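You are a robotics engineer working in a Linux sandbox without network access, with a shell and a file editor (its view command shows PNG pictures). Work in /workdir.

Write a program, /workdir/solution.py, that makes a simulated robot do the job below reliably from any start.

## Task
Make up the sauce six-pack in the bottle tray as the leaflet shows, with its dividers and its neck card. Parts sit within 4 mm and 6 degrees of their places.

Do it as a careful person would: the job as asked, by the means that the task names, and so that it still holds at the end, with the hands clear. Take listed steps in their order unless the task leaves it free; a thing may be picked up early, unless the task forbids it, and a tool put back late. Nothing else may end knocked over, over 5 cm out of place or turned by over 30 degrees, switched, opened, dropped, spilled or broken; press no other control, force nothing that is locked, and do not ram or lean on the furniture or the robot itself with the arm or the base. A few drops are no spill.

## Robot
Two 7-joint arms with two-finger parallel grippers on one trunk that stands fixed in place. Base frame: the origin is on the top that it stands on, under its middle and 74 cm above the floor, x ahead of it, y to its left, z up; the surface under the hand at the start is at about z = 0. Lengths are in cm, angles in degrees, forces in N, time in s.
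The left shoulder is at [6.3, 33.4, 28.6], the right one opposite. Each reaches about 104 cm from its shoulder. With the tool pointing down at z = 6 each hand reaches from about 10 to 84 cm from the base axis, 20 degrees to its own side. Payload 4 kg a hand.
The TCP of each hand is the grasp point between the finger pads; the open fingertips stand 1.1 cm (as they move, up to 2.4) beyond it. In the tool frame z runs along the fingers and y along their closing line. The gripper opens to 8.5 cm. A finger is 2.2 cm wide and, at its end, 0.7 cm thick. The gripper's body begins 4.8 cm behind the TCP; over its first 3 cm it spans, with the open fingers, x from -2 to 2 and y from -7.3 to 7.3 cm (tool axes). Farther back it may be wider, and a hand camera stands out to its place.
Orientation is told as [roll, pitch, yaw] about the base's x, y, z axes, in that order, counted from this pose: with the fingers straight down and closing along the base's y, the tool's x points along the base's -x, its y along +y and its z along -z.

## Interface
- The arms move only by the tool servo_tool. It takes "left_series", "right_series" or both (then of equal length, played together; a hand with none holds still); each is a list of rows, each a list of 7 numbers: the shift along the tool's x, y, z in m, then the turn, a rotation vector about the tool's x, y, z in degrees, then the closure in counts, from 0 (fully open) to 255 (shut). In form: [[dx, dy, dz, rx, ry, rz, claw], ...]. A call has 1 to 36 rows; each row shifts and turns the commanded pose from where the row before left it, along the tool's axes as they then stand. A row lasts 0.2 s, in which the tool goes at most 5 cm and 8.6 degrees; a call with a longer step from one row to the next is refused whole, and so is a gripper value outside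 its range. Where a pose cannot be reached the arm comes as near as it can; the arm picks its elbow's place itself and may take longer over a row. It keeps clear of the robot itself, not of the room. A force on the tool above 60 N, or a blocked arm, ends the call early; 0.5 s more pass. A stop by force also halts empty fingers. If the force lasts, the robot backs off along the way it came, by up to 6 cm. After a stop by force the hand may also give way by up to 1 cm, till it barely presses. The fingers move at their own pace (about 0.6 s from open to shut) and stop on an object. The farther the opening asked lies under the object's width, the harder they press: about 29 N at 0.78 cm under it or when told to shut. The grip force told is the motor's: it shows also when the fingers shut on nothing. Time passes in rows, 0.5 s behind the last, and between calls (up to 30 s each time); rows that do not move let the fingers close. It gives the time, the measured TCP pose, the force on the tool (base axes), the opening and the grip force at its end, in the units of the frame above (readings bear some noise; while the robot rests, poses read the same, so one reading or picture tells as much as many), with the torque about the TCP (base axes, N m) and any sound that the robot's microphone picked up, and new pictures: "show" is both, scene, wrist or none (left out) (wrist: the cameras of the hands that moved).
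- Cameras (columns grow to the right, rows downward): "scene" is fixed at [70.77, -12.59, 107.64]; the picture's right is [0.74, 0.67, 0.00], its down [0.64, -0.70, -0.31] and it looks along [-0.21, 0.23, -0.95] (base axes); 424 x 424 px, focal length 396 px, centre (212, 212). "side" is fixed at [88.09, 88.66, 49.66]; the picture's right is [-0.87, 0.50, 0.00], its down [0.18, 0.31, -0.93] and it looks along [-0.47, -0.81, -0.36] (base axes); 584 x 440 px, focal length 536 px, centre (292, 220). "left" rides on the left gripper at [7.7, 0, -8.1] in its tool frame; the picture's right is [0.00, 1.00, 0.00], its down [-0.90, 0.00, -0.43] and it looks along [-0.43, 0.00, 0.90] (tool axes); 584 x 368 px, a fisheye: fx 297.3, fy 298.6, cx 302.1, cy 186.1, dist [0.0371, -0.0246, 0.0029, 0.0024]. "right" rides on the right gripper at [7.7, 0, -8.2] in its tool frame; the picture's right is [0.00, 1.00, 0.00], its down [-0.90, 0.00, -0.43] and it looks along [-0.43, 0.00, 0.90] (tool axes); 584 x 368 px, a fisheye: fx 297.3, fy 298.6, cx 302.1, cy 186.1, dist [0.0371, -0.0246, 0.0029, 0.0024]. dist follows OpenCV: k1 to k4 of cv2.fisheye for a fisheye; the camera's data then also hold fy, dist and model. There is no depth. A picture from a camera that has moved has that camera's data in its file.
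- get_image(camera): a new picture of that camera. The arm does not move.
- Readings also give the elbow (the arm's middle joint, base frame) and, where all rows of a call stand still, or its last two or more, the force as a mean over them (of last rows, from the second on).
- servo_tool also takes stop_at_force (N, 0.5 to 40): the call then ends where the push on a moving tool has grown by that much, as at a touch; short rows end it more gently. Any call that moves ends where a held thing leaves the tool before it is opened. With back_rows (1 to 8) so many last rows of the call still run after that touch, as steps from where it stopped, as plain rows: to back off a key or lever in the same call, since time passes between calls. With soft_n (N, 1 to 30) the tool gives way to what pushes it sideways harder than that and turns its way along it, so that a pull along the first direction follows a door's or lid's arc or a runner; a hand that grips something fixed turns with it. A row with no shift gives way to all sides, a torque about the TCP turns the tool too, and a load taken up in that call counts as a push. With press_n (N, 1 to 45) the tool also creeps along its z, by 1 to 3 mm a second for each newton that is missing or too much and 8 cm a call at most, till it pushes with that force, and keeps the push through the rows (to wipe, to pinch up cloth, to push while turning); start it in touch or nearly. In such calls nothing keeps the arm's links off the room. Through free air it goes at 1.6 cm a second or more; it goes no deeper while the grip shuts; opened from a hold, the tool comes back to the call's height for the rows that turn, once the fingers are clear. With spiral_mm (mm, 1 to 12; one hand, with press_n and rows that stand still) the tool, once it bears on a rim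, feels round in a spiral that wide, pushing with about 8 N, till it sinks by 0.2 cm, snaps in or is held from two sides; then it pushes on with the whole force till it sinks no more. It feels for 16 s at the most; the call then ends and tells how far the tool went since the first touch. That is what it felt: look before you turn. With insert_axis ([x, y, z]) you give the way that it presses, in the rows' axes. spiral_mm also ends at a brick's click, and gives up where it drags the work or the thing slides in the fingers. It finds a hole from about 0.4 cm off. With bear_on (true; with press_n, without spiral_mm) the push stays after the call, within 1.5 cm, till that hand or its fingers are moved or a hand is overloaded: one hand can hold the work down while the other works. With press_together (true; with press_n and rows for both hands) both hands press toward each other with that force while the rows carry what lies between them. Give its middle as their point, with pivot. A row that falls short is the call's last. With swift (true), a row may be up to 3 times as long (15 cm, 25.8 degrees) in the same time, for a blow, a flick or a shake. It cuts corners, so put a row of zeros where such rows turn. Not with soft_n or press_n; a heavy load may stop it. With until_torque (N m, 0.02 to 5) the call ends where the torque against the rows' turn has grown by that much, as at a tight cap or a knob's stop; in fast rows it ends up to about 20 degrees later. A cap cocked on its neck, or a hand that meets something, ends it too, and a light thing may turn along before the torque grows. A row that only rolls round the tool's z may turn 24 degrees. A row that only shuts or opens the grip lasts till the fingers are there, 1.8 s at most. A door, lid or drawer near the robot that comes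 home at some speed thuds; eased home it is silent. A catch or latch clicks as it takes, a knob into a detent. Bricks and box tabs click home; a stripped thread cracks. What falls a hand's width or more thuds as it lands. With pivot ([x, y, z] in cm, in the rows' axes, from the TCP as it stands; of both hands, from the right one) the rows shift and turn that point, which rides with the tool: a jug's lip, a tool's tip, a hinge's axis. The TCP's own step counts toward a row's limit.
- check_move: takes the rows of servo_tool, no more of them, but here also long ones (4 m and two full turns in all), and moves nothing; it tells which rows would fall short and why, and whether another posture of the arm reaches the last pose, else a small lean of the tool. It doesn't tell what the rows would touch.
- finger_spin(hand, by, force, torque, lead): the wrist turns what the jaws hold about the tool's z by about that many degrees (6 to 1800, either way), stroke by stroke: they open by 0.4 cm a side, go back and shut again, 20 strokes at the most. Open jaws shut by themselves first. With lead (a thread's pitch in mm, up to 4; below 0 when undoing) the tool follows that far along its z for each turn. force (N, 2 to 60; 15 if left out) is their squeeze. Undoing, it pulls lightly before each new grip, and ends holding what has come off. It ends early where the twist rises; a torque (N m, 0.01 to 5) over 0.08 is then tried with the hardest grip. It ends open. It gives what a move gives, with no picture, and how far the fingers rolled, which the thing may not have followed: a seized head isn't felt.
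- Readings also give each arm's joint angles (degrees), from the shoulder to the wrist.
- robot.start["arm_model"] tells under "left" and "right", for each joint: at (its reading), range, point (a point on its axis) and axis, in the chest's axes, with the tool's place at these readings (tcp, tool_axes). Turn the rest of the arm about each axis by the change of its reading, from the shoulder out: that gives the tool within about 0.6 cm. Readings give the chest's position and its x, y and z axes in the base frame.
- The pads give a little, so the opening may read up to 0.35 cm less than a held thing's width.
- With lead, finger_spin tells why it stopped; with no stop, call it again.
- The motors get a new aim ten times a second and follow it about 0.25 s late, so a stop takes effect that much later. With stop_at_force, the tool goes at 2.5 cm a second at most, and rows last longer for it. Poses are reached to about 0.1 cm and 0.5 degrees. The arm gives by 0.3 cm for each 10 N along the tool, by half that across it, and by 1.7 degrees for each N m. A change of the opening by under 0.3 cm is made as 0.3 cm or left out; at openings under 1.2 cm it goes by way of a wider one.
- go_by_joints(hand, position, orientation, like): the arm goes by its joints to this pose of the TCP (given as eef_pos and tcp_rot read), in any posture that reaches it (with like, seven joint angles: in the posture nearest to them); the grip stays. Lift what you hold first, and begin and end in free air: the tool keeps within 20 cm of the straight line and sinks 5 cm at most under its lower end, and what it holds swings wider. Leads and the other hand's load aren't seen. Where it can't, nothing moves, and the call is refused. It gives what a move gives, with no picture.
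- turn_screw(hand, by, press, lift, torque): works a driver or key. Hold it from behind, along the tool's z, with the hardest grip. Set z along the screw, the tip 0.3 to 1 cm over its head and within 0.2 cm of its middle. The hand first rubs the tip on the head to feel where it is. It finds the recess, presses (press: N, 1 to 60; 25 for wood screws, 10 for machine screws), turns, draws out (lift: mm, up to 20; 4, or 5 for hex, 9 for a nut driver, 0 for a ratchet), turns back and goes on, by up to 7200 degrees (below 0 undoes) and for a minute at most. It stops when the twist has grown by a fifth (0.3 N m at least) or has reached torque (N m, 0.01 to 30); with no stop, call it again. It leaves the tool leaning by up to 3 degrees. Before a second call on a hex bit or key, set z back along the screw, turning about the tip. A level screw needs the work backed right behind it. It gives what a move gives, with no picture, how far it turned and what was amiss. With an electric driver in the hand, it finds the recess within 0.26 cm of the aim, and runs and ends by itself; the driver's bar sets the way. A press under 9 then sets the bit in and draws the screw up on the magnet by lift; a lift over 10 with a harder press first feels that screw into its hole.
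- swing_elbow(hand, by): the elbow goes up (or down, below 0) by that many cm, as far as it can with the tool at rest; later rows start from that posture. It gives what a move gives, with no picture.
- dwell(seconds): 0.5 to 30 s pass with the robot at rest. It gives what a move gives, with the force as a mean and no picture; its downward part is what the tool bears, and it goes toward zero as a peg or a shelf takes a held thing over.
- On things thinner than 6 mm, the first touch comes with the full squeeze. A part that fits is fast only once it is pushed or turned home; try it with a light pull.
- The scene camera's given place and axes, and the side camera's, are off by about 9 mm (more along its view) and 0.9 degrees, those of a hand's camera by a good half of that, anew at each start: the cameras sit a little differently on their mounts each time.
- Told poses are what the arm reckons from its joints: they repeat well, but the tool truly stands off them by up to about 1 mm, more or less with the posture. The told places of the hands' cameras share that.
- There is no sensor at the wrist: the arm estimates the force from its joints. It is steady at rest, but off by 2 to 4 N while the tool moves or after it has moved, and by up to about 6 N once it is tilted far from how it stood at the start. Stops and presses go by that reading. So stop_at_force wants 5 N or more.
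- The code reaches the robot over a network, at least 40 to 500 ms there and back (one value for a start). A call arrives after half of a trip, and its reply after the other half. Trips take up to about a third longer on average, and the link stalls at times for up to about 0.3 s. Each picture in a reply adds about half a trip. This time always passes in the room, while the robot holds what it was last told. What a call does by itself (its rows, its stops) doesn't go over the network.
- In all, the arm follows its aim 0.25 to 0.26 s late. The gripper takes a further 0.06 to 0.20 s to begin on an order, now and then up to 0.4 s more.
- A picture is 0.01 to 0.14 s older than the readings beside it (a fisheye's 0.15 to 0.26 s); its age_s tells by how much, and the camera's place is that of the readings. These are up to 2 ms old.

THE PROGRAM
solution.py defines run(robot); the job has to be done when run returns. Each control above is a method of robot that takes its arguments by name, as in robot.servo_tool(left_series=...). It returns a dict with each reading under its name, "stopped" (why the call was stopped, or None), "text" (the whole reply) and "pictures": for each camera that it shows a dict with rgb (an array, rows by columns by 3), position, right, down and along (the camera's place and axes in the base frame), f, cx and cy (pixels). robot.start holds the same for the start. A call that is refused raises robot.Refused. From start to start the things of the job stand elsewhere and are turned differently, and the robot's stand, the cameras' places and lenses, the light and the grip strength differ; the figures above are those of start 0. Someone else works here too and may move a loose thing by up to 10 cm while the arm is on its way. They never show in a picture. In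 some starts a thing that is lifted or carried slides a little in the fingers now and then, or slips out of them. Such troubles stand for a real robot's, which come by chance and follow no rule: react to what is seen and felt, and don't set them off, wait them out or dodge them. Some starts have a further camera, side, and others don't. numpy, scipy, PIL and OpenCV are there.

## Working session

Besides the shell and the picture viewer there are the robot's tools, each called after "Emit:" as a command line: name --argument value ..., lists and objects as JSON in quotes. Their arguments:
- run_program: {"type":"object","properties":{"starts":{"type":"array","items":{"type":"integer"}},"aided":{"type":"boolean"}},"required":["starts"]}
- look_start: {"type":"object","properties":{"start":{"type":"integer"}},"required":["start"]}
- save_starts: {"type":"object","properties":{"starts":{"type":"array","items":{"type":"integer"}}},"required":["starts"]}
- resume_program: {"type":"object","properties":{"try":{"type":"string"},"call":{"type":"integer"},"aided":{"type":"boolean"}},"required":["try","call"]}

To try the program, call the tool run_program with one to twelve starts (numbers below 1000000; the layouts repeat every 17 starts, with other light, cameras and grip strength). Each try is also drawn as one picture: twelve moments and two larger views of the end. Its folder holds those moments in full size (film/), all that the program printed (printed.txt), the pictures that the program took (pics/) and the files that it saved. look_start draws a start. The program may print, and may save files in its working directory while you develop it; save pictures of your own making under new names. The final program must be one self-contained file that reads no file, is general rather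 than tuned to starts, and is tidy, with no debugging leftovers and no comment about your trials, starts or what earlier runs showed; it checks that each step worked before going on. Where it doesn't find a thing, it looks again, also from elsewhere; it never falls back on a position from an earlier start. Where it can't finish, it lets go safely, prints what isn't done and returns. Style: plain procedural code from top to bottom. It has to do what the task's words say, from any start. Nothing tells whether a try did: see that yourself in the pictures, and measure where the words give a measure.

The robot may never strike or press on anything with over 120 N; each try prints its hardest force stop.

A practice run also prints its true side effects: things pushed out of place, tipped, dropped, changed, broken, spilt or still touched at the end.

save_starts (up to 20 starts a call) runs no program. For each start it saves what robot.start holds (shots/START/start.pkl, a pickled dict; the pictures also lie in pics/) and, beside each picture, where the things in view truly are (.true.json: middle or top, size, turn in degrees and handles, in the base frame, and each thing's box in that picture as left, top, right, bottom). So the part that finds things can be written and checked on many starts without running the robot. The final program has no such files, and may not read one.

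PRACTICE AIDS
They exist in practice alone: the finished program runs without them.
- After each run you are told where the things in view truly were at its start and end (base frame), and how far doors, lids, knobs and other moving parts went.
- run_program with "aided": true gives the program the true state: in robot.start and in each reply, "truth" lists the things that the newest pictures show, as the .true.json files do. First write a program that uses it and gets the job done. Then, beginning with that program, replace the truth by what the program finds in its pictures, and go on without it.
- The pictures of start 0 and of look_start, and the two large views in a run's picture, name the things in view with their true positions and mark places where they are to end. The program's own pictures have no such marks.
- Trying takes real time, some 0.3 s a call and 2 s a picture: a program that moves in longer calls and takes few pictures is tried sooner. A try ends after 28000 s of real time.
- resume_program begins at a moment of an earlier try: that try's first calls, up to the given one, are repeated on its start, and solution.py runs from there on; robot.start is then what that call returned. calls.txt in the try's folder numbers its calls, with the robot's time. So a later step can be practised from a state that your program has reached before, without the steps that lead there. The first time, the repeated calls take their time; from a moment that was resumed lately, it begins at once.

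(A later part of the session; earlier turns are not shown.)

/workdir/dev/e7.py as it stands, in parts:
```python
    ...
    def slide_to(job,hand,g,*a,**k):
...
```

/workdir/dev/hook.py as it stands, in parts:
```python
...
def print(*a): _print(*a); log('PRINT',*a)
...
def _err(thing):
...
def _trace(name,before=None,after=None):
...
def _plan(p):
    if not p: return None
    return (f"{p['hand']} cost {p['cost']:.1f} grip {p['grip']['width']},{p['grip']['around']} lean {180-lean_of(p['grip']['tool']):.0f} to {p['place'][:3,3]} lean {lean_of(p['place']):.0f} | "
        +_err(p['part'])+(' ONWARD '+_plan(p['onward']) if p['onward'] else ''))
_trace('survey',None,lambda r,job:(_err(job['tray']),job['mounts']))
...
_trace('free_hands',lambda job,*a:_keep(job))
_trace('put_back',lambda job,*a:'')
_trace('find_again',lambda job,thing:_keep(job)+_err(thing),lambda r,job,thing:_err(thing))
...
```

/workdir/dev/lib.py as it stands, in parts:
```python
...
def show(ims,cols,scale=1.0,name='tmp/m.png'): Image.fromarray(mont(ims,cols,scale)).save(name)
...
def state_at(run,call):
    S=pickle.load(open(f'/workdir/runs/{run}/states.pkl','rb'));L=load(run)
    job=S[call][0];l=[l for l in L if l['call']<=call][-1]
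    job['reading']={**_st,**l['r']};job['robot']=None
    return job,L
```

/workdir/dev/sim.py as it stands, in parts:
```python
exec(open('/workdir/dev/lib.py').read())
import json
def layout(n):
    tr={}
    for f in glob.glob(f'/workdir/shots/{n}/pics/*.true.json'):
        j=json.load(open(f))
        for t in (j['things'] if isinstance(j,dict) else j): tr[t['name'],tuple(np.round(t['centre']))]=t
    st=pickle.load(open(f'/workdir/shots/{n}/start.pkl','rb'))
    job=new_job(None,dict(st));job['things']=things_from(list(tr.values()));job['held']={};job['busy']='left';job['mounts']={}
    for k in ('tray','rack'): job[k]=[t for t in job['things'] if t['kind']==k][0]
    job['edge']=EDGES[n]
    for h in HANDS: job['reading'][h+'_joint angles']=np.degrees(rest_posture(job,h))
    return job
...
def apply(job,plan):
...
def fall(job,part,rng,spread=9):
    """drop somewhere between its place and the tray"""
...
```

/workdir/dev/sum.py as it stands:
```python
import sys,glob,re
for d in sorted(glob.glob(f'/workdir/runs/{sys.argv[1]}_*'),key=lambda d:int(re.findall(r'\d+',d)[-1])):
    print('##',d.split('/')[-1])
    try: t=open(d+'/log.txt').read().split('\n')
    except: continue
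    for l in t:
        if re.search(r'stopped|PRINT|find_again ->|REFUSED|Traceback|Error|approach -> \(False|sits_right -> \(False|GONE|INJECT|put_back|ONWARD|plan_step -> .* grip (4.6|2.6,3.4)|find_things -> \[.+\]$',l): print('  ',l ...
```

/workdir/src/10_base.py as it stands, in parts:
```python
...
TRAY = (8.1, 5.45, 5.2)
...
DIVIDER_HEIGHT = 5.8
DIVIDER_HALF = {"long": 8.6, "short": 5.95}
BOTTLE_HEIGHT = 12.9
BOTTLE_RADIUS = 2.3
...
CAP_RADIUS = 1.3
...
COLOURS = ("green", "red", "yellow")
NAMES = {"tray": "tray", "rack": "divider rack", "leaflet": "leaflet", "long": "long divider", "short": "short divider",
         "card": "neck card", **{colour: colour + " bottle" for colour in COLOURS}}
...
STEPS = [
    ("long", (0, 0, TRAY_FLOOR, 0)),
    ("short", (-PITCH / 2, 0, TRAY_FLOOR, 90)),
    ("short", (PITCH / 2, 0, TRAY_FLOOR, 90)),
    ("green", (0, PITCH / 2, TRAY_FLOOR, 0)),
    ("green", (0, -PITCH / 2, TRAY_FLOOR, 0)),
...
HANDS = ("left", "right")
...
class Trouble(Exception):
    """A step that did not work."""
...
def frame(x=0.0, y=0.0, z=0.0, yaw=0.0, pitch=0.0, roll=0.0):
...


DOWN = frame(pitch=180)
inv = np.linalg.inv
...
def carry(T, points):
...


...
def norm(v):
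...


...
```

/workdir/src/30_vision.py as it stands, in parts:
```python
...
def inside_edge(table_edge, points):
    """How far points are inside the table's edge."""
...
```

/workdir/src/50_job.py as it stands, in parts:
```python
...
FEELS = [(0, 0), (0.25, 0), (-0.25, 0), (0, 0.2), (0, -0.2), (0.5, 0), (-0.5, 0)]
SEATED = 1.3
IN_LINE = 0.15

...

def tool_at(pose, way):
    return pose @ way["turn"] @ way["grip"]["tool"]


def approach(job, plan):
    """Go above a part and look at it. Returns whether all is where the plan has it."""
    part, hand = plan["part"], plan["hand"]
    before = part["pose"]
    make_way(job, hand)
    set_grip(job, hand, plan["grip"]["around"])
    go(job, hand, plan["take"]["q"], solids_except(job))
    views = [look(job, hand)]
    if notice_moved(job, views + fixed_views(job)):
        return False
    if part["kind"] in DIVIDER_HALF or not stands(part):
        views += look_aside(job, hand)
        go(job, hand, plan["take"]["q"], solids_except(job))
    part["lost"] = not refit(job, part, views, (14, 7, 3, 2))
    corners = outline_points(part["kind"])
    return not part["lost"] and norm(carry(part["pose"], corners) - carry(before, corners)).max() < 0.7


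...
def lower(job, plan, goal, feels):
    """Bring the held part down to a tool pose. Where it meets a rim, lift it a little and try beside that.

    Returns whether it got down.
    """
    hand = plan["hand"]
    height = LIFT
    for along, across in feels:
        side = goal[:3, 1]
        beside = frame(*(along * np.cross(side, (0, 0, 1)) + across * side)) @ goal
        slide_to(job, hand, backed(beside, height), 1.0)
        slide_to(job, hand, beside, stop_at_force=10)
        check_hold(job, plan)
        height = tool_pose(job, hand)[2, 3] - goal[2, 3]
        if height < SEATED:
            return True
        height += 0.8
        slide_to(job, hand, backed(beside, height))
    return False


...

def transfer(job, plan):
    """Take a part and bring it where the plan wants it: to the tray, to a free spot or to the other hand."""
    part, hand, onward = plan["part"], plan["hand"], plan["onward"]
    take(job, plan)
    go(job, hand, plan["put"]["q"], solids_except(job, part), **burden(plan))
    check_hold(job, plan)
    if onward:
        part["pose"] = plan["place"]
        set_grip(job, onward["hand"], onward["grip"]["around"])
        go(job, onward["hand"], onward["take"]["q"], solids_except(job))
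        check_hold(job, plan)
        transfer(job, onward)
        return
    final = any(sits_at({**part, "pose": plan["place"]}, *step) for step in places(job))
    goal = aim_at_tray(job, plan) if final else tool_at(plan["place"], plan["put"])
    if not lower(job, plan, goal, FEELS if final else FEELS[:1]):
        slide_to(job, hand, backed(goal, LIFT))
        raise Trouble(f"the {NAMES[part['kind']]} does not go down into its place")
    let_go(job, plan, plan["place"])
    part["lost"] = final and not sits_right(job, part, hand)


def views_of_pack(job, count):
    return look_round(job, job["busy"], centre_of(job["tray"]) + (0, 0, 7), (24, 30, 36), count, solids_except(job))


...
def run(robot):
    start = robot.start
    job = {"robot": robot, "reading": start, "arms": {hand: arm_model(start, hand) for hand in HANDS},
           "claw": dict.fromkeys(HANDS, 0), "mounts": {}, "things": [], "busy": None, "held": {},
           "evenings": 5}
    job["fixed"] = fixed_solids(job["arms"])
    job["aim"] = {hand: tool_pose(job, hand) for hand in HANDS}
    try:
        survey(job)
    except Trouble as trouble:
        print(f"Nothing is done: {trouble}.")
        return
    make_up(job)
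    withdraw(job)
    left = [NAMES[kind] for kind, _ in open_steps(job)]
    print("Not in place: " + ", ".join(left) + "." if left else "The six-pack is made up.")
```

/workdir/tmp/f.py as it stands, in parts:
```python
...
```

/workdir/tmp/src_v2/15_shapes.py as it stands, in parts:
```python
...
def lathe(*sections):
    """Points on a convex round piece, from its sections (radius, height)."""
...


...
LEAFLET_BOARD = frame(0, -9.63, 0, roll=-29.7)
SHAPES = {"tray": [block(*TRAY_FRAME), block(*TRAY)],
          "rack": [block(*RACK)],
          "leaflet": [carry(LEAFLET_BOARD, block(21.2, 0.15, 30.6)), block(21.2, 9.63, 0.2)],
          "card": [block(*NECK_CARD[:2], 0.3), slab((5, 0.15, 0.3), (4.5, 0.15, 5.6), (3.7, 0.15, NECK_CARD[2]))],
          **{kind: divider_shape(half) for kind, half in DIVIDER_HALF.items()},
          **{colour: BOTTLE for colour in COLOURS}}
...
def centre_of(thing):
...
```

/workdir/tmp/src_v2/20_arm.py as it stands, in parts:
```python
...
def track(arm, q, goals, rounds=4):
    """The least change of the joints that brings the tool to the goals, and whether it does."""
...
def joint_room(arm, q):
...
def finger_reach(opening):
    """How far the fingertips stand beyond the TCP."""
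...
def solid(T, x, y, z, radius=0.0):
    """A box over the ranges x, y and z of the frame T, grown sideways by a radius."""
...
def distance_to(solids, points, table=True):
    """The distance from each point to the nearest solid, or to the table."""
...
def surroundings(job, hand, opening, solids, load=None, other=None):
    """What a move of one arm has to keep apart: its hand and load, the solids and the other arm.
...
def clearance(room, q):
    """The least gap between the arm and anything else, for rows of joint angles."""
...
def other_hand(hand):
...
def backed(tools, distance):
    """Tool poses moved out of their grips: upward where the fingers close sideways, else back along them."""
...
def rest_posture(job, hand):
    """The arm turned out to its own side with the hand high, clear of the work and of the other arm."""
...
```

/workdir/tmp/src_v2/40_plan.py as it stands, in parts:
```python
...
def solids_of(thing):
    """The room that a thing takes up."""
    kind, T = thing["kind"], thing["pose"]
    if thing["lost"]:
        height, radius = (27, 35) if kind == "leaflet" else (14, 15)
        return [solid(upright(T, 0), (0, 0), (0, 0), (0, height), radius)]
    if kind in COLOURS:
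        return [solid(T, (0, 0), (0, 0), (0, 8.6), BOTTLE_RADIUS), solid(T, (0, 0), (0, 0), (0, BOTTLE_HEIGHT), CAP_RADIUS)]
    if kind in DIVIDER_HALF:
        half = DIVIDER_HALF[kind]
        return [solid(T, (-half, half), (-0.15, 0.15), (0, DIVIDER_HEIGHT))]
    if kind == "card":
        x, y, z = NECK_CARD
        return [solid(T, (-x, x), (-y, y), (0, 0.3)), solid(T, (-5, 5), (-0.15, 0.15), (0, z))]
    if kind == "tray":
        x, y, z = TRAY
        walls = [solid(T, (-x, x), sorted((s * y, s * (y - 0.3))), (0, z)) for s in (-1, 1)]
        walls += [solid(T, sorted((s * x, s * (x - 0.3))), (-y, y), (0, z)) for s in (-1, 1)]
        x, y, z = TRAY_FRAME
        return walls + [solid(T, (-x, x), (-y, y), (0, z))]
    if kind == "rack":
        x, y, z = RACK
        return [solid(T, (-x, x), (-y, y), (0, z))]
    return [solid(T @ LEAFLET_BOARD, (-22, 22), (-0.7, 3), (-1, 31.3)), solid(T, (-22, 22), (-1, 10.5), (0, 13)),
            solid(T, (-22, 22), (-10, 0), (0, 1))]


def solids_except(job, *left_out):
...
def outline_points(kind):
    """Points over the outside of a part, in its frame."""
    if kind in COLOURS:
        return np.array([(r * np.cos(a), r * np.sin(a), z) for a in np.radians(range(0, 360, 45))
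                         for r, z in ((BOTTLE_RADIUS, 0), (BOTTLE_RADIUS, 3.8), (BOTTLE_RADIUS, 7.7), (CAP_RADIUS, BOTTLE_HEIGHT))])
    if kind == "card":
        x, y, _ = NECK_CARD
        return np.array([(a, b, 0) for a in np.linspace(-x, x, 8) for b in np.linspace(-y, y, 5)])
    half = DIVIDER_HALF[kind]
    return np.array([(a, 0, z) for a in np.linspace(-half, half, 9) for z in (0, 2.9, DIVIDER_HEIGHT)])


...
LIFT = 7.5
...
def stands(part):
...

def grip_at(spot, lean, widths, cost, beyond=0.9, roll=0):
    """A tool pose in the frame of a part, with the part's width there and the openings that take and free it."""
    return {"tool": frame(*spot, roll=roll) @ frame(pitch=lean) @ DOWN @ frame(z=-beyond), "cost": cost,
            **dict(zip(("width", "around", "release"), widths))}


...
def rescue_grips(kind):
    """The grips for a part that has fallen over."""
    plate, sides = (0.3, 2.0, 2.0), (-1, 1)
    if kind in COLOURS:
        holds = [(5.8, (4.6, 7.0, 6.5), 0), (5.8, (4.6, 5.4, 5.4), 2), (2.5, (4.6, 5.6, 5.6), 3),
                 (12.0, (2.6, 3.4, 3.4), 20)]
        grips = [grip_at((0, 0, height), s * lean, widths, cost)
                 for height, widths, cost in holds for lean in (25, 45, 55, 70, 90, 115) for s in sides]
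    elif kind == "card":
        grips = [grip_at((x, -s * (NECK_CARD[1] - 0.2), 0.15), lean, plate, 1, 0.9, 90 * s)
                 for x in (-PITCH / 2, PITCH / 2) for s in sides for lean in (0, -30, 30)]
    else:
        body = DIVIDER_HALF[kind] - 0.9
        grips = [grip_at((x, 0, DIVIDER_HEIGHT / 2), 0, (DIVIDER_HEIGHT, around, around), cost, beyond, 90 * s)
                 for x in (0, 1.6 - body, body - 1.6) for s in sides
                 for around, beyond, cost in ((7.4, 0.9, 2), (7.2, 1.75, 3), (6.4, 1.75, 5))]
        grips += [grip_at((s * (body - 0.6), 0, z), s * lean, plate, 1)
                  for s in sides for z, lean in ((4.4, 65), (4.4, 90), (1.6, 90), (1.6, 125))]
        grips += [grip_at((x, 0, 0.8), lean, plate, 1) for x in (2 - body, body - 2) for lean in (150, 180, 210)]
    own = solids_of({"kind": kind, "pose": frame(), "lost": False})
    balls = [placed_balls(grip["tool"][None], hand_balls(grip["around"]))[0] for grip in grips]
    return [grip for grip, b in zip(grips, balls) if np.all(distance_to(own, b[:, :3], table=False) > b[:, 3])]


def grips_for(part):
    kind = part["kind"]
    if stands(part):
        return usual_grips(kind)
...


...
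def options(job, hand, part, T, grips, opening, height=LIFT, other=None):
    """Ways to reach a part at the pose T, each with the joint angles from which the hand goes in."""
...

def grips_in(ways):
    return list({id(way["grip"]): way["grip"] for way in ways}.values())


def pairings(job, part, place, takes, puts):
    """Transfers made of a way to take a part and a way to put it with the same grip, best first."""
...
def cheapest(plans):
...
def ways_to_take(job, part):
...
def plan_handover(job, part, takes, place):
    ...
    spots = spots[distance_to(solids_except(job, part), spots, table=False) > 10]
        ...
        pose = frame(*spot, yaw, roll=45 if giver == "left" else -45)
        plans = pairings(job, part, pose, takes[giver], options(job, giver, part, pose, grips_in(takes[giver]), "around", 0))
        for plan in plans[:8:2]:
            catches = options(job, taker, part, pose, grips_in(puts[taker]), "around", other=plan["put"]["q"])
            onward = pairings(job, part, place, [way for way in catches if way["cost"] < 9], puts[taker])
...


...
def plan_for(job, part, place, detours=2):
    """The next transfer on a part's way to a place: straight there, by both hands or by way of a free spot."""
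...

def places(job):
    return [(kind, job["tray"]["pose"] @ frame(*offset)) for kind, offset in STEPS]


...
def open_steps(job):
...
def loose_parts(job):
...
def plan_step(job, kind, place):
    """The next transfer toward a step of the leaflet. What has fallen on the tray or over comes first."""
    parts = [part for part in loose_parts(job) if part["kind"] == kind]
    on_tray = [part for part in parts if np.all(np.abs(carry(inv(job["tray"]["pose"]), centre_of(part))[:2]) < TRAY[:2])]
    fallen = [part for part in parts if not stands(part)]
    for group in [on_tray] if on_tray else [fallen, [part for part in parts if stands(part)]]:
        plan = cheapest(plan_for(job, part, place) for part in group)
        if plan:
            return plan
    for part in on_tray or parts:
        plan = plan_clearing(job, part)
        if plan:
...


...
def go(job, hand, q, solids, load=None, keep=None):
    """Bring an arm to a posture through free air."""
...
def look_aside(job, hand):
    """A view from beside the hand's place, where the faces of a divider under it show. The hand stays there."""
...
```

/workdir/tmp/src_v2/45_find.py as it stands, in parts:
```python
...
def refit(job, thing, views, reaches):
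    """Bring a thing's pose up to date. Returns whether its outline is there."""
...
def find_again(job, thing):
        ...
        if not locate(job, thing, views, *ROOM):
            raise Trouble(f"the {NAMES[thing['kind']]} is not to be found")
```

View /workdir/tmp/m.png

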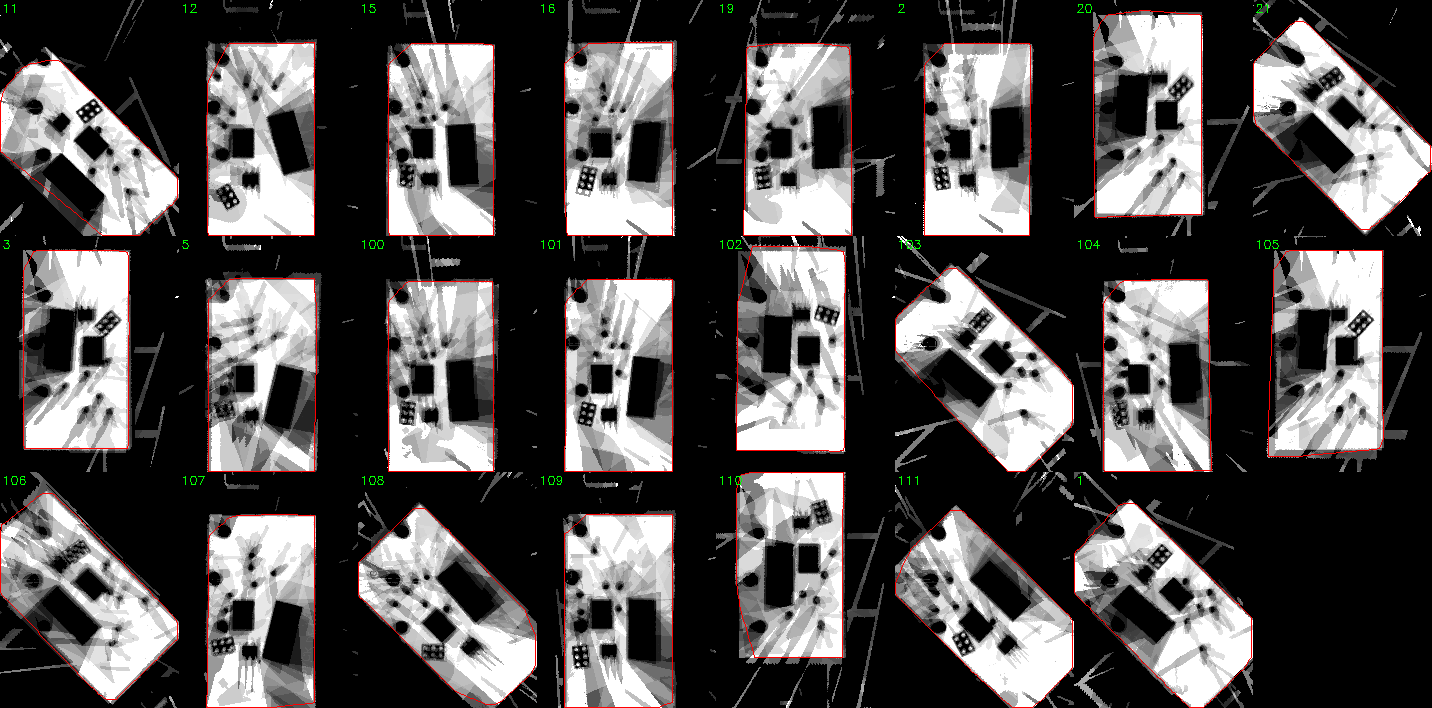

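```bash
cd /workdir && cp -r src tmp/src_v3 && python - <<'EOF'
p='/workdir/src/40_plan.py';s=open(p).read()
def rep(a,b):
    global s
    assert s.count(a)==1,(s.count(a),a)
    s=s.replace(a,b)
rep('''        return [solid(T, (0, 0), (0, 0), (0, 8.6), BOTTLE_RADIUS), solid(T, (0, 0), (0, 0), (0, BOTTLE_HEIGHT), CAP_RADIUS)]
''','''        return [solid(T, (0, 0), (0, 0), (0, z), r) for z, r in ((8.6, BOTTLE_RADIUS), (BOTTLE_HEIGHT, CAP_RADIUS))]
''')
rep('''    return [solid(T @ LEAFLET_BOARD, (-22, 22), (-0.7, 3), (-1, 31.3)), solid(T, (-22, 22), (-1, 10.5), (0, 13)),
            solid(T, (-22, 22), (-10, 0), (0, 1))]
''','''    board = T @ LEAFLET_BOARD
    return [solid(board, (-21.6, 21.6), (-0.3, 3), (-1, 8)), solid(board, (-22, 22), (-0.7, 3), (8, 31.3)),
            solid(T, (-21.6, 21.6), (-1, 10), (0, 13)), solid(T, (-21.6, 21.6), (-9, 0), (0, 1))]
''')
rep('''        return np.array([(r * np.cos(a), r * np.sin(a), z) for a in np.radians(range(0, 360, 45))
                         for r, z in ((BOTTLE_RADIUS, 0), (BOTTLE_RADIUS, 3.8), (BOTTLE_RADIUS, 7.7), (CAP_RADIUS, BOTTLE_HEIGHT))])
''','''        return lathe((BOTTLE_RADIUS, 0), (BOTTLE_RADIUS, 3.8), (BOTTLE_RADIUS, 7.7), (CAP_RADIUS, BOTTLE_HEIGHT))[::3]
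''')
rep('''for lean in (25, 45, 55, 70, 90, 115) for s in sides]''','''for lean in (25, 45, 55, 70, 90, 115, 145) for s in sides]''')
rep('''        grips = [grip_at((x, 0, DIVIDER_HEIGHT / 2), 0, (DIVIDER_HEIGHT, around, around), cost, beyond, 90 * s)
                 for x in (0, 1.6 - body, body - 1.6) for s in sides
                 for around, beyond, cost in ((7.4, 0.9, 2), (7.2, 1.75, 3), (6.4, 1.75, 5))]
''','''        holds = [(7.4, 0.9, 0, 2), (7.2, 1.75, 0, 3), (6.4, 1.75, 0, 5)]
        holds += [(7.2, 1.2, s * lean, 4) for s in sides for lean in (25, 50)]
        grips = [grip_at((x, 0, DIVIDER_HEIGHT / 2), lean, (DIVIDER_HEIGHT, around, around), cost, beyond, 90 * s)
                 for x in (0, 1.6 - body, body - 1.6) for s in sides for around, beyond, lean, cost in holds]
''')
open(p,'w').write(s)
EOF
cat > tmp/j.py <<'EOF'
exec(open('dev/sim.py').read())
job,L=state_at(sys.argv[1],int(sys.argv[2]))
kind,place=open_steps(job)[0]
part=[p for p in job['things'] if p['kind']==kind and (p['lost'] or not stands(p))][0];part['lost']=False
print(part['pose'])
t0=time.process_time()
takes=ways_to_take(job,part)
for h in HANDS:
    print(h,len(takes[h]))
    for g in grips_in(takes[h]):
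        ws=[w for w in takes[h] if w['grip'] is g];print('  ',g['width'],g['around'],g['tool'][:3,3],g['tool'][:3,2],len(ws),round(min(w['cost'] for w in ws),1))
for _ in range(8):
    if not any(p is part for p in loose_parts(job)): break
    print(apply(job,plan_step(job,*open_steps(job)[0])),centre_of(part),round(time.process_time()-t0))
EOF
OMP_NUM_THREADS=1 python tmp/j.py 013_start101 94 2>&1 | tail -30 & OMP_NUM_THREADS=1 python tmp/j.py 013_start109 502 2>&1 | tail -30; wait
```

```text
[[ 0.88 -0.47 -0.03 23.77]
 [-0.04 -0.   -1.   32.11]
 [ 0.47  0.88 -0.02  4.57]
 [ 0.    0.    0.    1.  ]]
left 9
   5.8 7.2 [7.02 0.77 2.9 ] [-0.77 -0.64 -0.  ] 4 1.4
   5.8 7.2 [-7.02 -0.77  2.9 ] [ 0.77  0.64 -0.  ] 5 1.0
right 24
   5.8 7.2 [6.61 1.09 2.9 ] [-0.42 -0.91 -0.  ] 6 0.4
   5.8 7.2 [7.02 0.77 2.9 ] [-0.77 -0.64 -0.  ] 6 1.3
   5.8 7.2 [-6.61 -1.09  2.9 ] [ 0.42  0.91 -0.  ] 6 0.4
   5.8 7.2 [-7.02 -0.77  2.9 ] [ 0.77  0.64 -0.  ] 6 1.3
r13(5.8,7.2)>l10(0.3,2.6) [20.01 24.97  3.2 ] 2
[[-0.    1.    0.   35.62]
 [-0.   -0.    1.   25.32]
 [ 1.    0.    0.    2.3 ]
 [ 0.    0.    0.    1.  ]]
left 72
   2.6 3.4 [ 0.85  0.   12.31] [-0.94  0.   -0.34] 14 2.7
   2.6 3.4 [ 0.9  0.  12. ] [-1.  0. -0.] 7 1.7
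   2.6 3.4 [-0.64  0.   12.64] [ 0.71  0.   -0.71] 7 6.0
   2.6 3.4 [-0.74  0.   12.52] [ 0.82  0.   -0.57] 8 5.1
   2.6 3.4 [-0.85  0.   12.31] [ 0.94  0.   -0.34] 14 2.7
   2.6 3.4 [-0.9  0.  12. ] [ 1.  0. -0.] 7 1.7
   2.6 3.4 [ 0.64  0.   12.64] [-0.71  0.   -0.71] 7 5.7
   2.6 3.4 [ 0.74  0.   12.52] [-0.82  0.   -0.57] 8 4.8
right 16
   2.6 3.4 [-0.82  0.   11.62] [0.91 0.   0.42] 8 4.2
   2.6 3.4 [ 0.82  0.   11.62] [-0.91  0.    0.42] 8 3.9
l31(2.6,3.4) [22.7  19.68  6.75] 12
```

```bash
cd /workdir && python - <<'EOF'
p='/workdir/src/40_plan.py';s=open(p).read()
def rep(a,b):
    global s
    assert s.count(a)==1,(s.count(a),a)
    s=s.replace(a,b)
rep('''def grip_at(spot, lean, widths, cost, beyond=0.9, roll=0):
    """A tool pose in the frame of a part, with the part's width there and the openings that take and free it."""
    return {"tool": frame(*spot, roll=roll) @ frame(pitch=lean) @ DOWN @ frame(z=-beyond), "cost": cost,
''','''def grip_at(spot, lean, widths, cost, beyond=0.9, roll=0, spin=0):
    """A tool pose in the frame of a part, with the part's width there and the openings that take and free it."""
    return {"tool": frame(*spot, roll=roll) @ frame(yaw=spin, pitch=lean) @ DOWN @ frame(z=-beyond), "cost": cost,
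''')
rep('''def grips_for(part):
''','''def drag_grips(kind):
    """Ways to hold the parted fingertips just above a lying bottle or divider."""
    parted, tips = (3.0, 3.0, 3.0), finger_reach(3.0) + 0.5
    if kind in COLOURS:
        return [grip_at((0, 0, 4), s * (90 + lean), parted, 0, tips + 1.75) for s in (-1, 1) for lean in (0, -15, 15)]
    return [grip_at((x, 0, DIVIDER_HEIGHT / 2), lean, parted, 0, tips + 0.15, 90, spin)
            for x in (0, -2, 2) for lean in (0, -15, 15) for spin in range(0, 360, 45)]


def grips_for(part):
''')
rep('''def places(job):
''','''def plan_drag(job, part):
    """A slide under the fingertips that brings a lying part out from beside an obstacle."""
    if part["kind"] == "card" or stands(part) or centre_of(part)[2] > 3.2 or not job["drags"]:
        return None
    solids = solids_except(job, part)
    shifts = np.array([length * frame(yaw=yaw)[:3, 0] for length in (3, 6, 10) for yaw in range(0, 360, 15)])
    paths = shifts[:, None] * np.linspace(0, 1, 7)[:, None]
    points = paths[:, :, None] + carry(part["pose"], outline_points(part["kind"]))
    gaps = distance_to(solids + job["fixed"], points, table=False).min(2)
    good = (gaps.min(1) > min(gaps[0, 0], 0.5) - 0.1) & (gaps[:, -1] > gaps[0, 0] + 1)
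    good &= inside_edge(job["edge"], points[:, -1]).min(1) > 5
    ways = [way for hand in HANDS for way in options(job, hand, part, part["pose"], drag_grips(part["kind"]), "around")]
    for i in sorted(np.flatnonzero(good), key=lambda i: 0.2 * norm(shifts[i]) - gaps[i, -1]):
        for way in sorted(ways, key=lambda way: way["cost"])[:8]:
            hand = way["hand"]
            room = surroundings(job, hand, way["grip"]["width"], solids, other=rest_posture(job, other_hand(hand)))
            goals = np.array([frame(*shift) @ tool_at(part["pose"], way) for shift in paths[i]])
            q, reached = track(room["arm"], np.tile(way["q"], (len(goals), 1)), goals, 6)
            if reached.all() and clearance(room, q).min() > 0.1 and joint_room(room["arm"], q).min() > 0.05:
                return {"part": part, "hand": hand, "grip": way["grip"], "take": way, "put": None, "shift": shifts[i]}
    return None


def places(job):
''')
rep('''        plan = cheapest(plan_for(job, part, place) for part in group)
        if plan:
''','''        plan = cheapest(plan_for(job, part, place) for part in group)
        if not plan or plan["cost"] > 28:
            plan = next(filter(None, (plan_drag(job, part) for part in group)), plan)
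        if plan:
''')
rep('''def grips_in(ways):
''','''def tool_at(pose, way):
    return pose @ way["turn"] @ way["grip"]["tool"]


def grips_in(ways):
''')
rep('''        plans = pairings(job, part, pose, takes[giver], options(job, giver, part, pose, grips_in(takes[giver]), "around", 0))
        for plan in plans[:8:2]:
''','''        offers = options(job, giver, part, pose, grips_in(takes[giver]), "around", 0)
        for plan in pairings(job, part, pose, takes[giver], offers)[:8:2]:
''')
rep('''    on_tray = [part for part in parts if np.all(np.abs(carry(inv(job["tray"]["pose"]), centre_of(part))[:2]) < TRAY[:2])]
''','''    into_tray = inv(job["tray"]["pose"])
    on_tray = [part for part in parts if np.all(np.abs(carry(into_tray, centre_of(part))[:2]) < TRAY[:2])]
''')
open(p,'w').write(s)

p='/workdir/src/50_job.py';s=open(p).read()
rep('''def tool_at(pose, way):
    return pose @ way["turn"] @ way["grip"]["tool"]


''','')
rep('''SEATED = 1.3
''','''# How far a part may have slid down in the fingers. A stop higher above its place than that is a rim.
SLIDE = {"long": 1.3, "short": 1.3, "card": 1.3, **dict.fromkeys(COLOURS, 2.6)}
''')
rep('''        if height < SEATED:
''','''        if height < SLIDE[plan["part"]["kind"]]:
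''')
rep('''    if part["kind"] in DIVIDER_HALF or not stands(part):
        views += look_aside(job, hand)
        go(job, hand, plan["take"]["q"], solids_except(job))
    part["lost"] = not refit(job, part, views, (14, 7, 3, 2))
''','''    just_found = part.pop("just found", False)
    if part["kind"] in DIVIDER_HALF or not stands(part) or not refit(job, part, views, (14, 7, 3, 2)):
        views += look_aside(job, hand)
        go(job, hand, plan["take"]["q"], solids_except(job))
        part["lost"] = not refit(job, part, views, (14, 7, 3, 2)) and not just_found
''')
rep('''def views_of_pack(job, count):
''','''def drag(job, plan):
    """Set the fingertips on a lying part and slide it over the table."""
    part, hand = plan["part"], plan["hand"]
    job["drags"] -= 1
    goal = tool_at(part["pose"], plan["take"])
    slide_to(job, hand, backed(goal, LIFT))
    slide_to(job, hand, backed(goal, -1), 1.0, stop_at_force=6)
    slide_to(job, hand, frame(*plan["shift"]) @ job["aim"][hand], 0.4, press_n=8)
    slide_to(job, hand, backed(job["aim"][hand], LIFT))
    part["pose"], part["lost"] = frame(*plan["shift"]) @ part["pose"], True


def views_of_pack(job, count):
''')
rep('''            transfer(job, plan)
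    else:
''','''            (transfer if plan["put"] else drag)(job, plan)
    else:
''')
rep('''"evenings": 5}''','''"evenings": 5, "drags": 6}''')
open(p,'w').write(s)

p='/workdir/src/45_find.py';s=open(p).read()
rep('''            raise Trouble(f"the {NAMES[thing['kind']]} is not to be found")
''','''            raise Trouble(f"the {NAMES[thing['kind']]} is not to be found")
    thing["just found"] = True
''')
open(p,'w').write(s)

p='/workdir/dev/sim.py';s=open(p).read()
rep('''    s=''
''','''    s=''
    if not plan['put']:
        plan['part']['pose']=frame(*plan['shift'])@plan['part']['pose'];job['drags']-=1
        return f"{plan['hand'][0]}DRAG{plan['shift'][:2].round(0)}"
''')
rep("job['mounts']={}","job['mounts']={};job['drags']=6")
open(p,'w').write(s)
p='/workdir/dev/lib.py';s=open(p).read()
rep("job['robot']=None","job['robot']=None;job.setdefault('drags',6)")
open(p,'w').write(s)
p='/workdir/dev/hook.py';s=open(p).read()
rep('''    if not p: return None
''','''    if not p: return None
    if not p['put']: return f"DRAG {p['hand']} {p['shift']} "+_err(p['part'])
''')
rep('''_trace('put_back',''','''_trace('drag',None,lambda r,job,plan:_err(plan['part']))
_trace('put_back',''')
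open(p,'w').write(s)
EOF
sed -i 's/INJECT|put_back/INJECT|DRAG|drag ->|put_back/' dev/sum.py
OMP_NUM_THREADS=1 python tmp/j.py 013_start109 502 2>&1 | tail -3
(OMP_NUM_THREADS=1 python tmp/f.py long,short 'range(100,120)' > tmp/f1.txt 2>&1 &  OMP_NUM_THREADS=1 python tmp/f.py long,short 'range(120,140)' > tmp/f2.txt 2>&1; wait); cat tmp/f1.txt tmp/f2.txt
```

```text
lDRAG[-3.  1.] [32.73 32.55  2.3 ] 12
l11(4.6,7.0)^ [50.    0.    6.45] 22
l2(2.6,5.0) [22.7  19.68  6.75] 23
OK  100 short [31. 40.] l13(5.8,7.2)>r10(0.3,2.6) 6s
OK  101 long [29. 59.] l12(5.8,7.2)>r10(0.3,2.6) 22s
OK  102 short [ 37. -11.] l12(5.8,7.2)>r10(0.3,2.6) 0s
OK  103 short [ 18. -13.] l12(5.8,7.2)>r9(0.3,2.6) 0s
OK  104 short [27. 61.] l12(5.8,7.2)>r10(0.3,2.6) 5s
OK  105 long [ 36. -29.] l12(5.8,7.2)>r8(0.3,2.6) 1s
OK  106 short [ 32. -11.] l3(0.3,2.6) l2(0.3,3.0)^ l11(5.8,7.2)>r11(0.3,2.6) 2s
OK  107 long [24. 63.] l12(5.8,7.2)>r8(0.3,2.6) 6s
OK  108 long [62. 49.] l12(5.8,7.2)>r8(0.3,2.6) 9s
OK  109 short [15. 46.] l4(0.3,2.6) l2(0.3,3.0)^ lDRAG[-7.  7.] lDRAG[-4.  4.] l14(5.8,7.2)>r9(0.3,2.6) 8s
OK  110 short [ 53. -28.] r12(5.8,7.2)>l9(0.3,2.6) 0s
OK  111 short [46. 42.] lDRAG[-5.  3.] l13(5.8,7.2)>r11(0.3,2.6) 8s
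OK  112 long [27. 58.] l12(5.8,7.2)>r8(0.3,2.6) 8s
OK  113 long [12. 18.] r12(5.8,7.2)>l7(0.3,2.6) 1s
OK  114 long [36. 39.] l12(5.8,7.2)>r10(0.3,2.6) 6s
OK  115 short [ 22. -17.] l12(5.8,7.2)>r14(0.3,2.6) 0s
OK  117 long [26. 42.] l12(5.8,7.2)>r9(0.3,2.6) 4s
OK  118 short [19. 60.] l12(5.8,7.2)>r10(0.3,2.6) 5s
OK  119 short [ 38. -28.] l12(5.8,7.2)>r10(0.3,2.6) 0s
OK  120 long [37. -4.] l12(5.8,7.2)>r10(0.3,2.6) 2s
OK  121 long [38. 43.] l12(5.8,7.2)>r10(0.3,2.6) 4s
OK  122 short [ 34. -31.] l12(5.8,7.2)>r9(0.3,2.6) 0s
BAD 123 long [23. -4.] no arm can bring the long divider to its place 0s
OK  124 short [15. 57.] l14(5.8,7.2)>r14(0.3,2.6) 3s
OK  125 short [58. 55.] l12(5.8,7.2)>r10(0.3,2.6) 12s
OK  126 long [26. 62.] l12(5.8,7.2)>r10(0.3,2.6) 6s
OK  127 short [ 47. -31.] r12(5.8,7.2)>l9(0.3,2.6) 0s
OK  128 short [44. 42.] l13(5.8,7.2)>r14(0.3,2.6) 17s
OK  129 short [27. 40.] l17(5.8,6.4)>r10(0.3,2.6) 4s
OK  130 short [21. 21.] r13(5.8,7.2)>l13(0.3,2.6) 2s
BAD 131 short [14. 43.] l4(0.3,2.6) no arm can bring the short divider to its place 0s
OK  132 short [  2. -19.] l12(5.8,7.2)>r9(0.3,2.6) 0s
OK  134 short [27. 42.] rDRAG[ 2. -2.] l12(5.8,7.2)>r10(0.3,2.6) 6s
BAD 135 short [23. 39.] rDRAG[3. 1.] l4(0.3,2.6) no arm can bring the short divider to its place 1s
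OK  136 short [ 42. -12.] l12(5.8,7.2)>r14(0.3,2.6) 0s
OK  137 short [40. -3.] l15(5.8,6.4)>r10(0.3,2.6) 0s
BAD 138 short [18. 41.] l5(0.3,2.6) l3(0.3,3.0)^ no arm can bring the short divider to its place 1s
OK  139 short [ 42. -28.] l12(5.8,7.2)>r9(0.3,2.6) 0s
```

```bash
cd /workdir && cat >> dev/sim.py <<'EOF'

def topview(job,part,S=8,half=25):
    c=centre_of(part);xs=np.arange(-half,half,1/S);G=np.stack(np.meshgrid(c[0]+xs,c[1]-xs),-1)
    im=np.zeros((len(xs),len(xs),3),np.uint8)
    for z,col in ((0.3,60),(1.5,100),(4,150),(8,200),(14,255)):
        P=np.dstack([G,np.full(G.shape[:2],z)]);im[distance_to(solids_except(job,part)+job['fixed'],P,table=False)<0.05]=col
    pts=carry(part['pose'],np.concatenate(SHAPES[part['kind']]))
    cv2.polylines(im,[cv2.convexHull((np.c_[pts[:,0]-c[0]+half,half-(pts[:,1]-c[1])]*S).astype(np.int32))],True,(255,0,0),2)
    return im
def case(seed,kinds):
    rng=np.random.default_rng(seed);n=seed%17;job=layout(n)
    k=rng.choice([i for i,(kind,_) in enumerate(STEPS) if kind in kinds])
    for kind,place in places(job)[:k]:
        [p for p in loose_parts(job) if p['kind']==kind][0]['pose']=place
    kind,place=places(job)[k];part=[p for p in loose_parts(job) if p['kind']==kind][0]
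    fall(job,part,rng,9 if kind in COLOURS else 5)
    return job,part
EOF
cat > tmp/n.py <<'EOF'
exec(open('dev/sim.py').read())
ims=[]
for seed in eval(sys.argv[2]):
    job,part=case(seed,sys.argv[1].split(','));ims.append(topview(job,part))
    print(seed,{h:len(w) for h,w in ways_to_take(job,part).items()},{h:len(options(job,h,part,part['pose'],drag_grips(part['kind']),'around')) for h in HANDS})
show(ims,4)
EOF
OMP_NUM_THREADS=1 python tmp/n.py long,short '[123,131,135,138]'
```

```text
123 {'left': 0, 'right': 0} {'left': 147, 'right': 138}
131 {'left': 0, 'right': 0} {'left': 0, 'right': 16}
135 {'left': 0, 'right': 0} {'left': 60, 'right': 68}
138 {'left': 0, 'right': 0} {'left': 4, 'right': 32}
```

View /workdir/tmp/m.png

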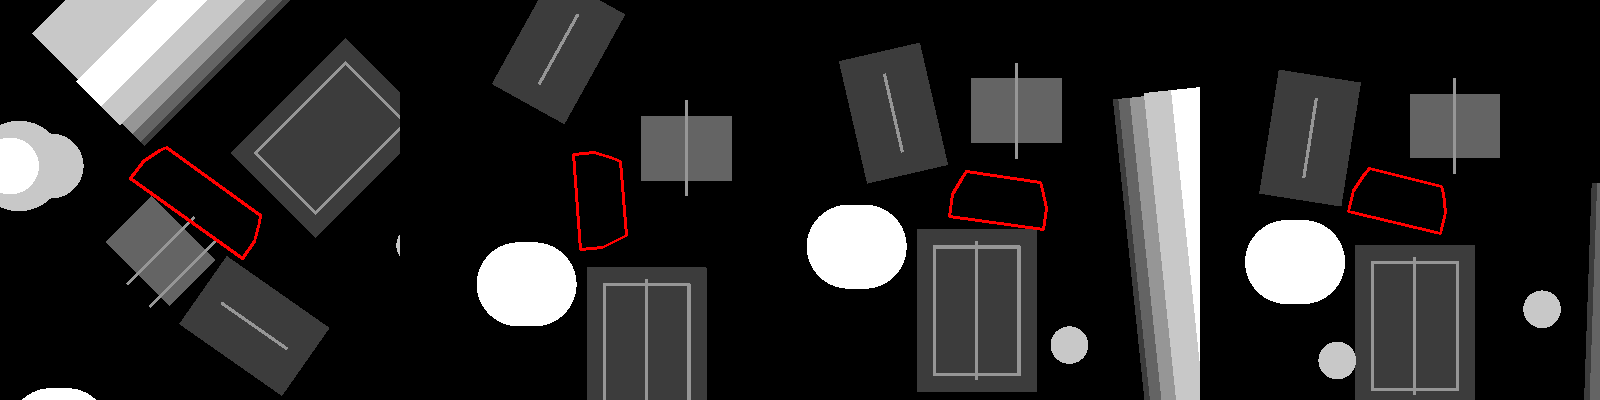

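```bash
cd /workdir && python - <<'EOF'
p='/workdir/src/40_plan.py';s=open(p).read()
def rep(a,b):
    global s
    assert s.count(a)==1,(s.count(a),a)
    s=s.replace(a,b)
rep('''for length in (3, 6, 10) for yaw in range(0, 360, 15)])
    paths = shifts[:, None] * np.linspace(0, 1, 7)[:, None]
''','''for length in (3, 6, 10, 15) for yaw in range(0, 360, 10)])
    paths = shifts[:, None] * np.linspace(0, 1, 11)[:, None]
''')
rep('''    gaps = distance_to(solids + job["fixed"], points, table=False).min(2)
    good = (gaps.min(1) > min(gaps[0, 0], 0.5) - 0.1) & (gaps[:, -1] > gaps[0, 0] + 1)
    good &= inside_edge(job["edge"], points[:, -1]).min(1) > 5
''','''    gaps = distance_to(solids + job["fixed"], points, table=False)
    freedom = np.minimum(gaps, 5).mean(2) + np.minimum(gaps, 3).min(2)
    gain = freedom[:, -1] - freedom[:, 0] - 0.05 * norm(shifts)
    good = (gaps.min((1, 2)) > min(gaps[0, 0].min(), 0.4) - 0.1) & (gain > 0.1)
    good &= inside_edge(job["edge"], points[:, -1]).min(1) > 5
''')
rep('''key=lambda i: 0.2 * norm(shifts[i]) - gaps[i, -1]):''','''key=lambda i: -gain[i]):''')
open(p,'w').write(s)
EOF
(OMP_NUM_THREADS=1 python tmp/f.py long,short '[109,111,123,131,134,135,138]+list(range(140,160))' > tmp/f1.txt 2>&1 &  OMP_NUM_THREADS=1 python tmp/f.py long,short 'range(160,190)' > tmp/f2.txt 2>&1; wait); cat tmp/f1.txt tmp/f2.txt | grep "BAD\|DRAG\|\^\|_"; cat tmp/f1.txt tmp/f2.txt | wc -l
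```

```text
BAD 109 short [15. 46.] rDRAG[-0. -3.] l4(0.3,2.6) l2(0.3,3.0)^ rDRAG[-1.  3.] no arm can bring the short divider to its place 6s
OK  111 short [46. 42.] lDRAG[-10.  11.] l12(5.8,7.2)>r10(0.3,2.6) 10s
OK  123 long [23. -4.] lDRAG[ 3. -1.] l14(5.8,6.4)>r8(0.3,2.6) 1s
BAD 131 short [14. 43.] l4(0.3,2.6) no arm can bring the short divider to its place 1s
OK  134 short [27. 42.] rDRAG[ 2. -2.] l12(5.8,7.2)>r10(0.3,2.6) 6s
OK  135 short [23. 39.] rDRAG[3. 1.] l4(0.3,2.6) rDRAG[3. 0.] l12(5.8,7.2)>r10(0.3,2.6) 4s
OK  138 short [18. 41.] rDRAG[15. -3.] l12(5.8,7.2)>r10(0.3,2.6) 3s
BAD 143 short [15. 41.] rDRAG[3. 1.] no arm can bring the short divider to its place 0s
OK  146 short [27. 41.] lDRAG[ 3. -1.] l12(5.8,7.2)>r10(0.3,2.6) 4s
OK  147 long [26. 16.] rDRAG[-8.  6.] r13(5.8,7.2)>l9(0.3,2.6) 1s
OK  152 short [24. 39.] lDRAG[3. 1.] l13(5.8,7.2)>r10(0.3,2.6) 3s
OK  154 long [30.  3.] rDRAG[ 11. -10.] l11(5.8,7.2)>r8(0.3,2.6) 2s
BAD 165 short [14. 46.] lDRAG[-1.  3.] l4(0.3,2.6) l1(0.3,3.0)^ lDRAG[-3.  1.] no arm can bring the short divider to its place 1s
OK  166 short [ 16. -26.] lDRAG[3. 1.] l12(5.8,7.2)>r9(0.3,2.6) 0s
OK  170 short [35. -9.] rDRAG[ 6. -2.] l11(5.8,7.2)>r9(0.3,2.6) 1s
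OK  175 short [23. 58.] lDRAG[2. 6.] l12(5.8,7.2)>r10(0.3,2.6) 4s
54
```

```bash
cd /workdir && cat > tmp/o.py <<'EOF'
exec(open('dev/sim.py').read())
ims=[]
for seed in eval(sys.argv[2]):
    job,part=case(seed,sys.argv[1].split(','))
    try:
        for _ in range(8): print(apply(job,plan_step(job,*open_steps(job)[0])),end=' ')
    except Trouble: part['lost']=False
    ims.append(topview(job,part))
    solids = solids_except(job, part)
    shifts = np.array([length * frame(yaw=yaw)[:3, 0] for length in (3, 6, 10, 15) for yaw in range(0, 360, 10)])
    paths = shifts[:, None] * np.linspace(0, 1, 11)[:, None]
    points = paths[:, :, None] + carry(part["pose"], outline_points(part["kind"]))
    gaps = distance_to(solids + job["fixed"], points, table=False)
    freedom = np.minimum(gaps, 5).mean(2) + np.minimum(gaps, 3).min(2)
    gain = freedom[:, -1] - freedom[:, 0] - 0.05 * norm(shifts)
    ok=(gaps.min((1, 2)) > min(gaps[0, 0].min(), 0.4) - 0.1)
    print(seed,ok.sum(),(ok&(gain>.1)).sum(),gain[ok].max(),{h:len(w) for h,w in ways_to_take(job,part).items()},{h:len(options(job,h,part,part['pose'],drag_grips(part['kind']),'around')) for h in HANDS})
show(ims,4)
EOF
OMP_NUM_THREADS=1 python tmp/o.py long,short '[109,131,143,165]'
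```

```text
rDRAG[-0. -3.] l4(0.3,2.6) l2(0.3,3.0)^ rDRAG[-1.  3.] 109 64 22 0.5365992027123324 {'left': 0, 'right': 0} {'left': 12, 'right': 4}
l4(0.3,2.6) 131 19 1 0.1351483470000309 {'left': 0, 'right': 0} {'left': 0, 'right': 16}
rDRAG[3. 1.] 143 20 0 -0.49528944040866885 {'left': 0, 'right': 0} {'left': 6, 'right': 32}
lDRAG[-1.  3.] l4(0.3,2.6) l1(0.3,3.0)^ lDRAG[-3.  1.] 165 94 0 -0.1312245556863175 {'left': 0, 'right': 0} {'left': 41, 'right': 0}
```

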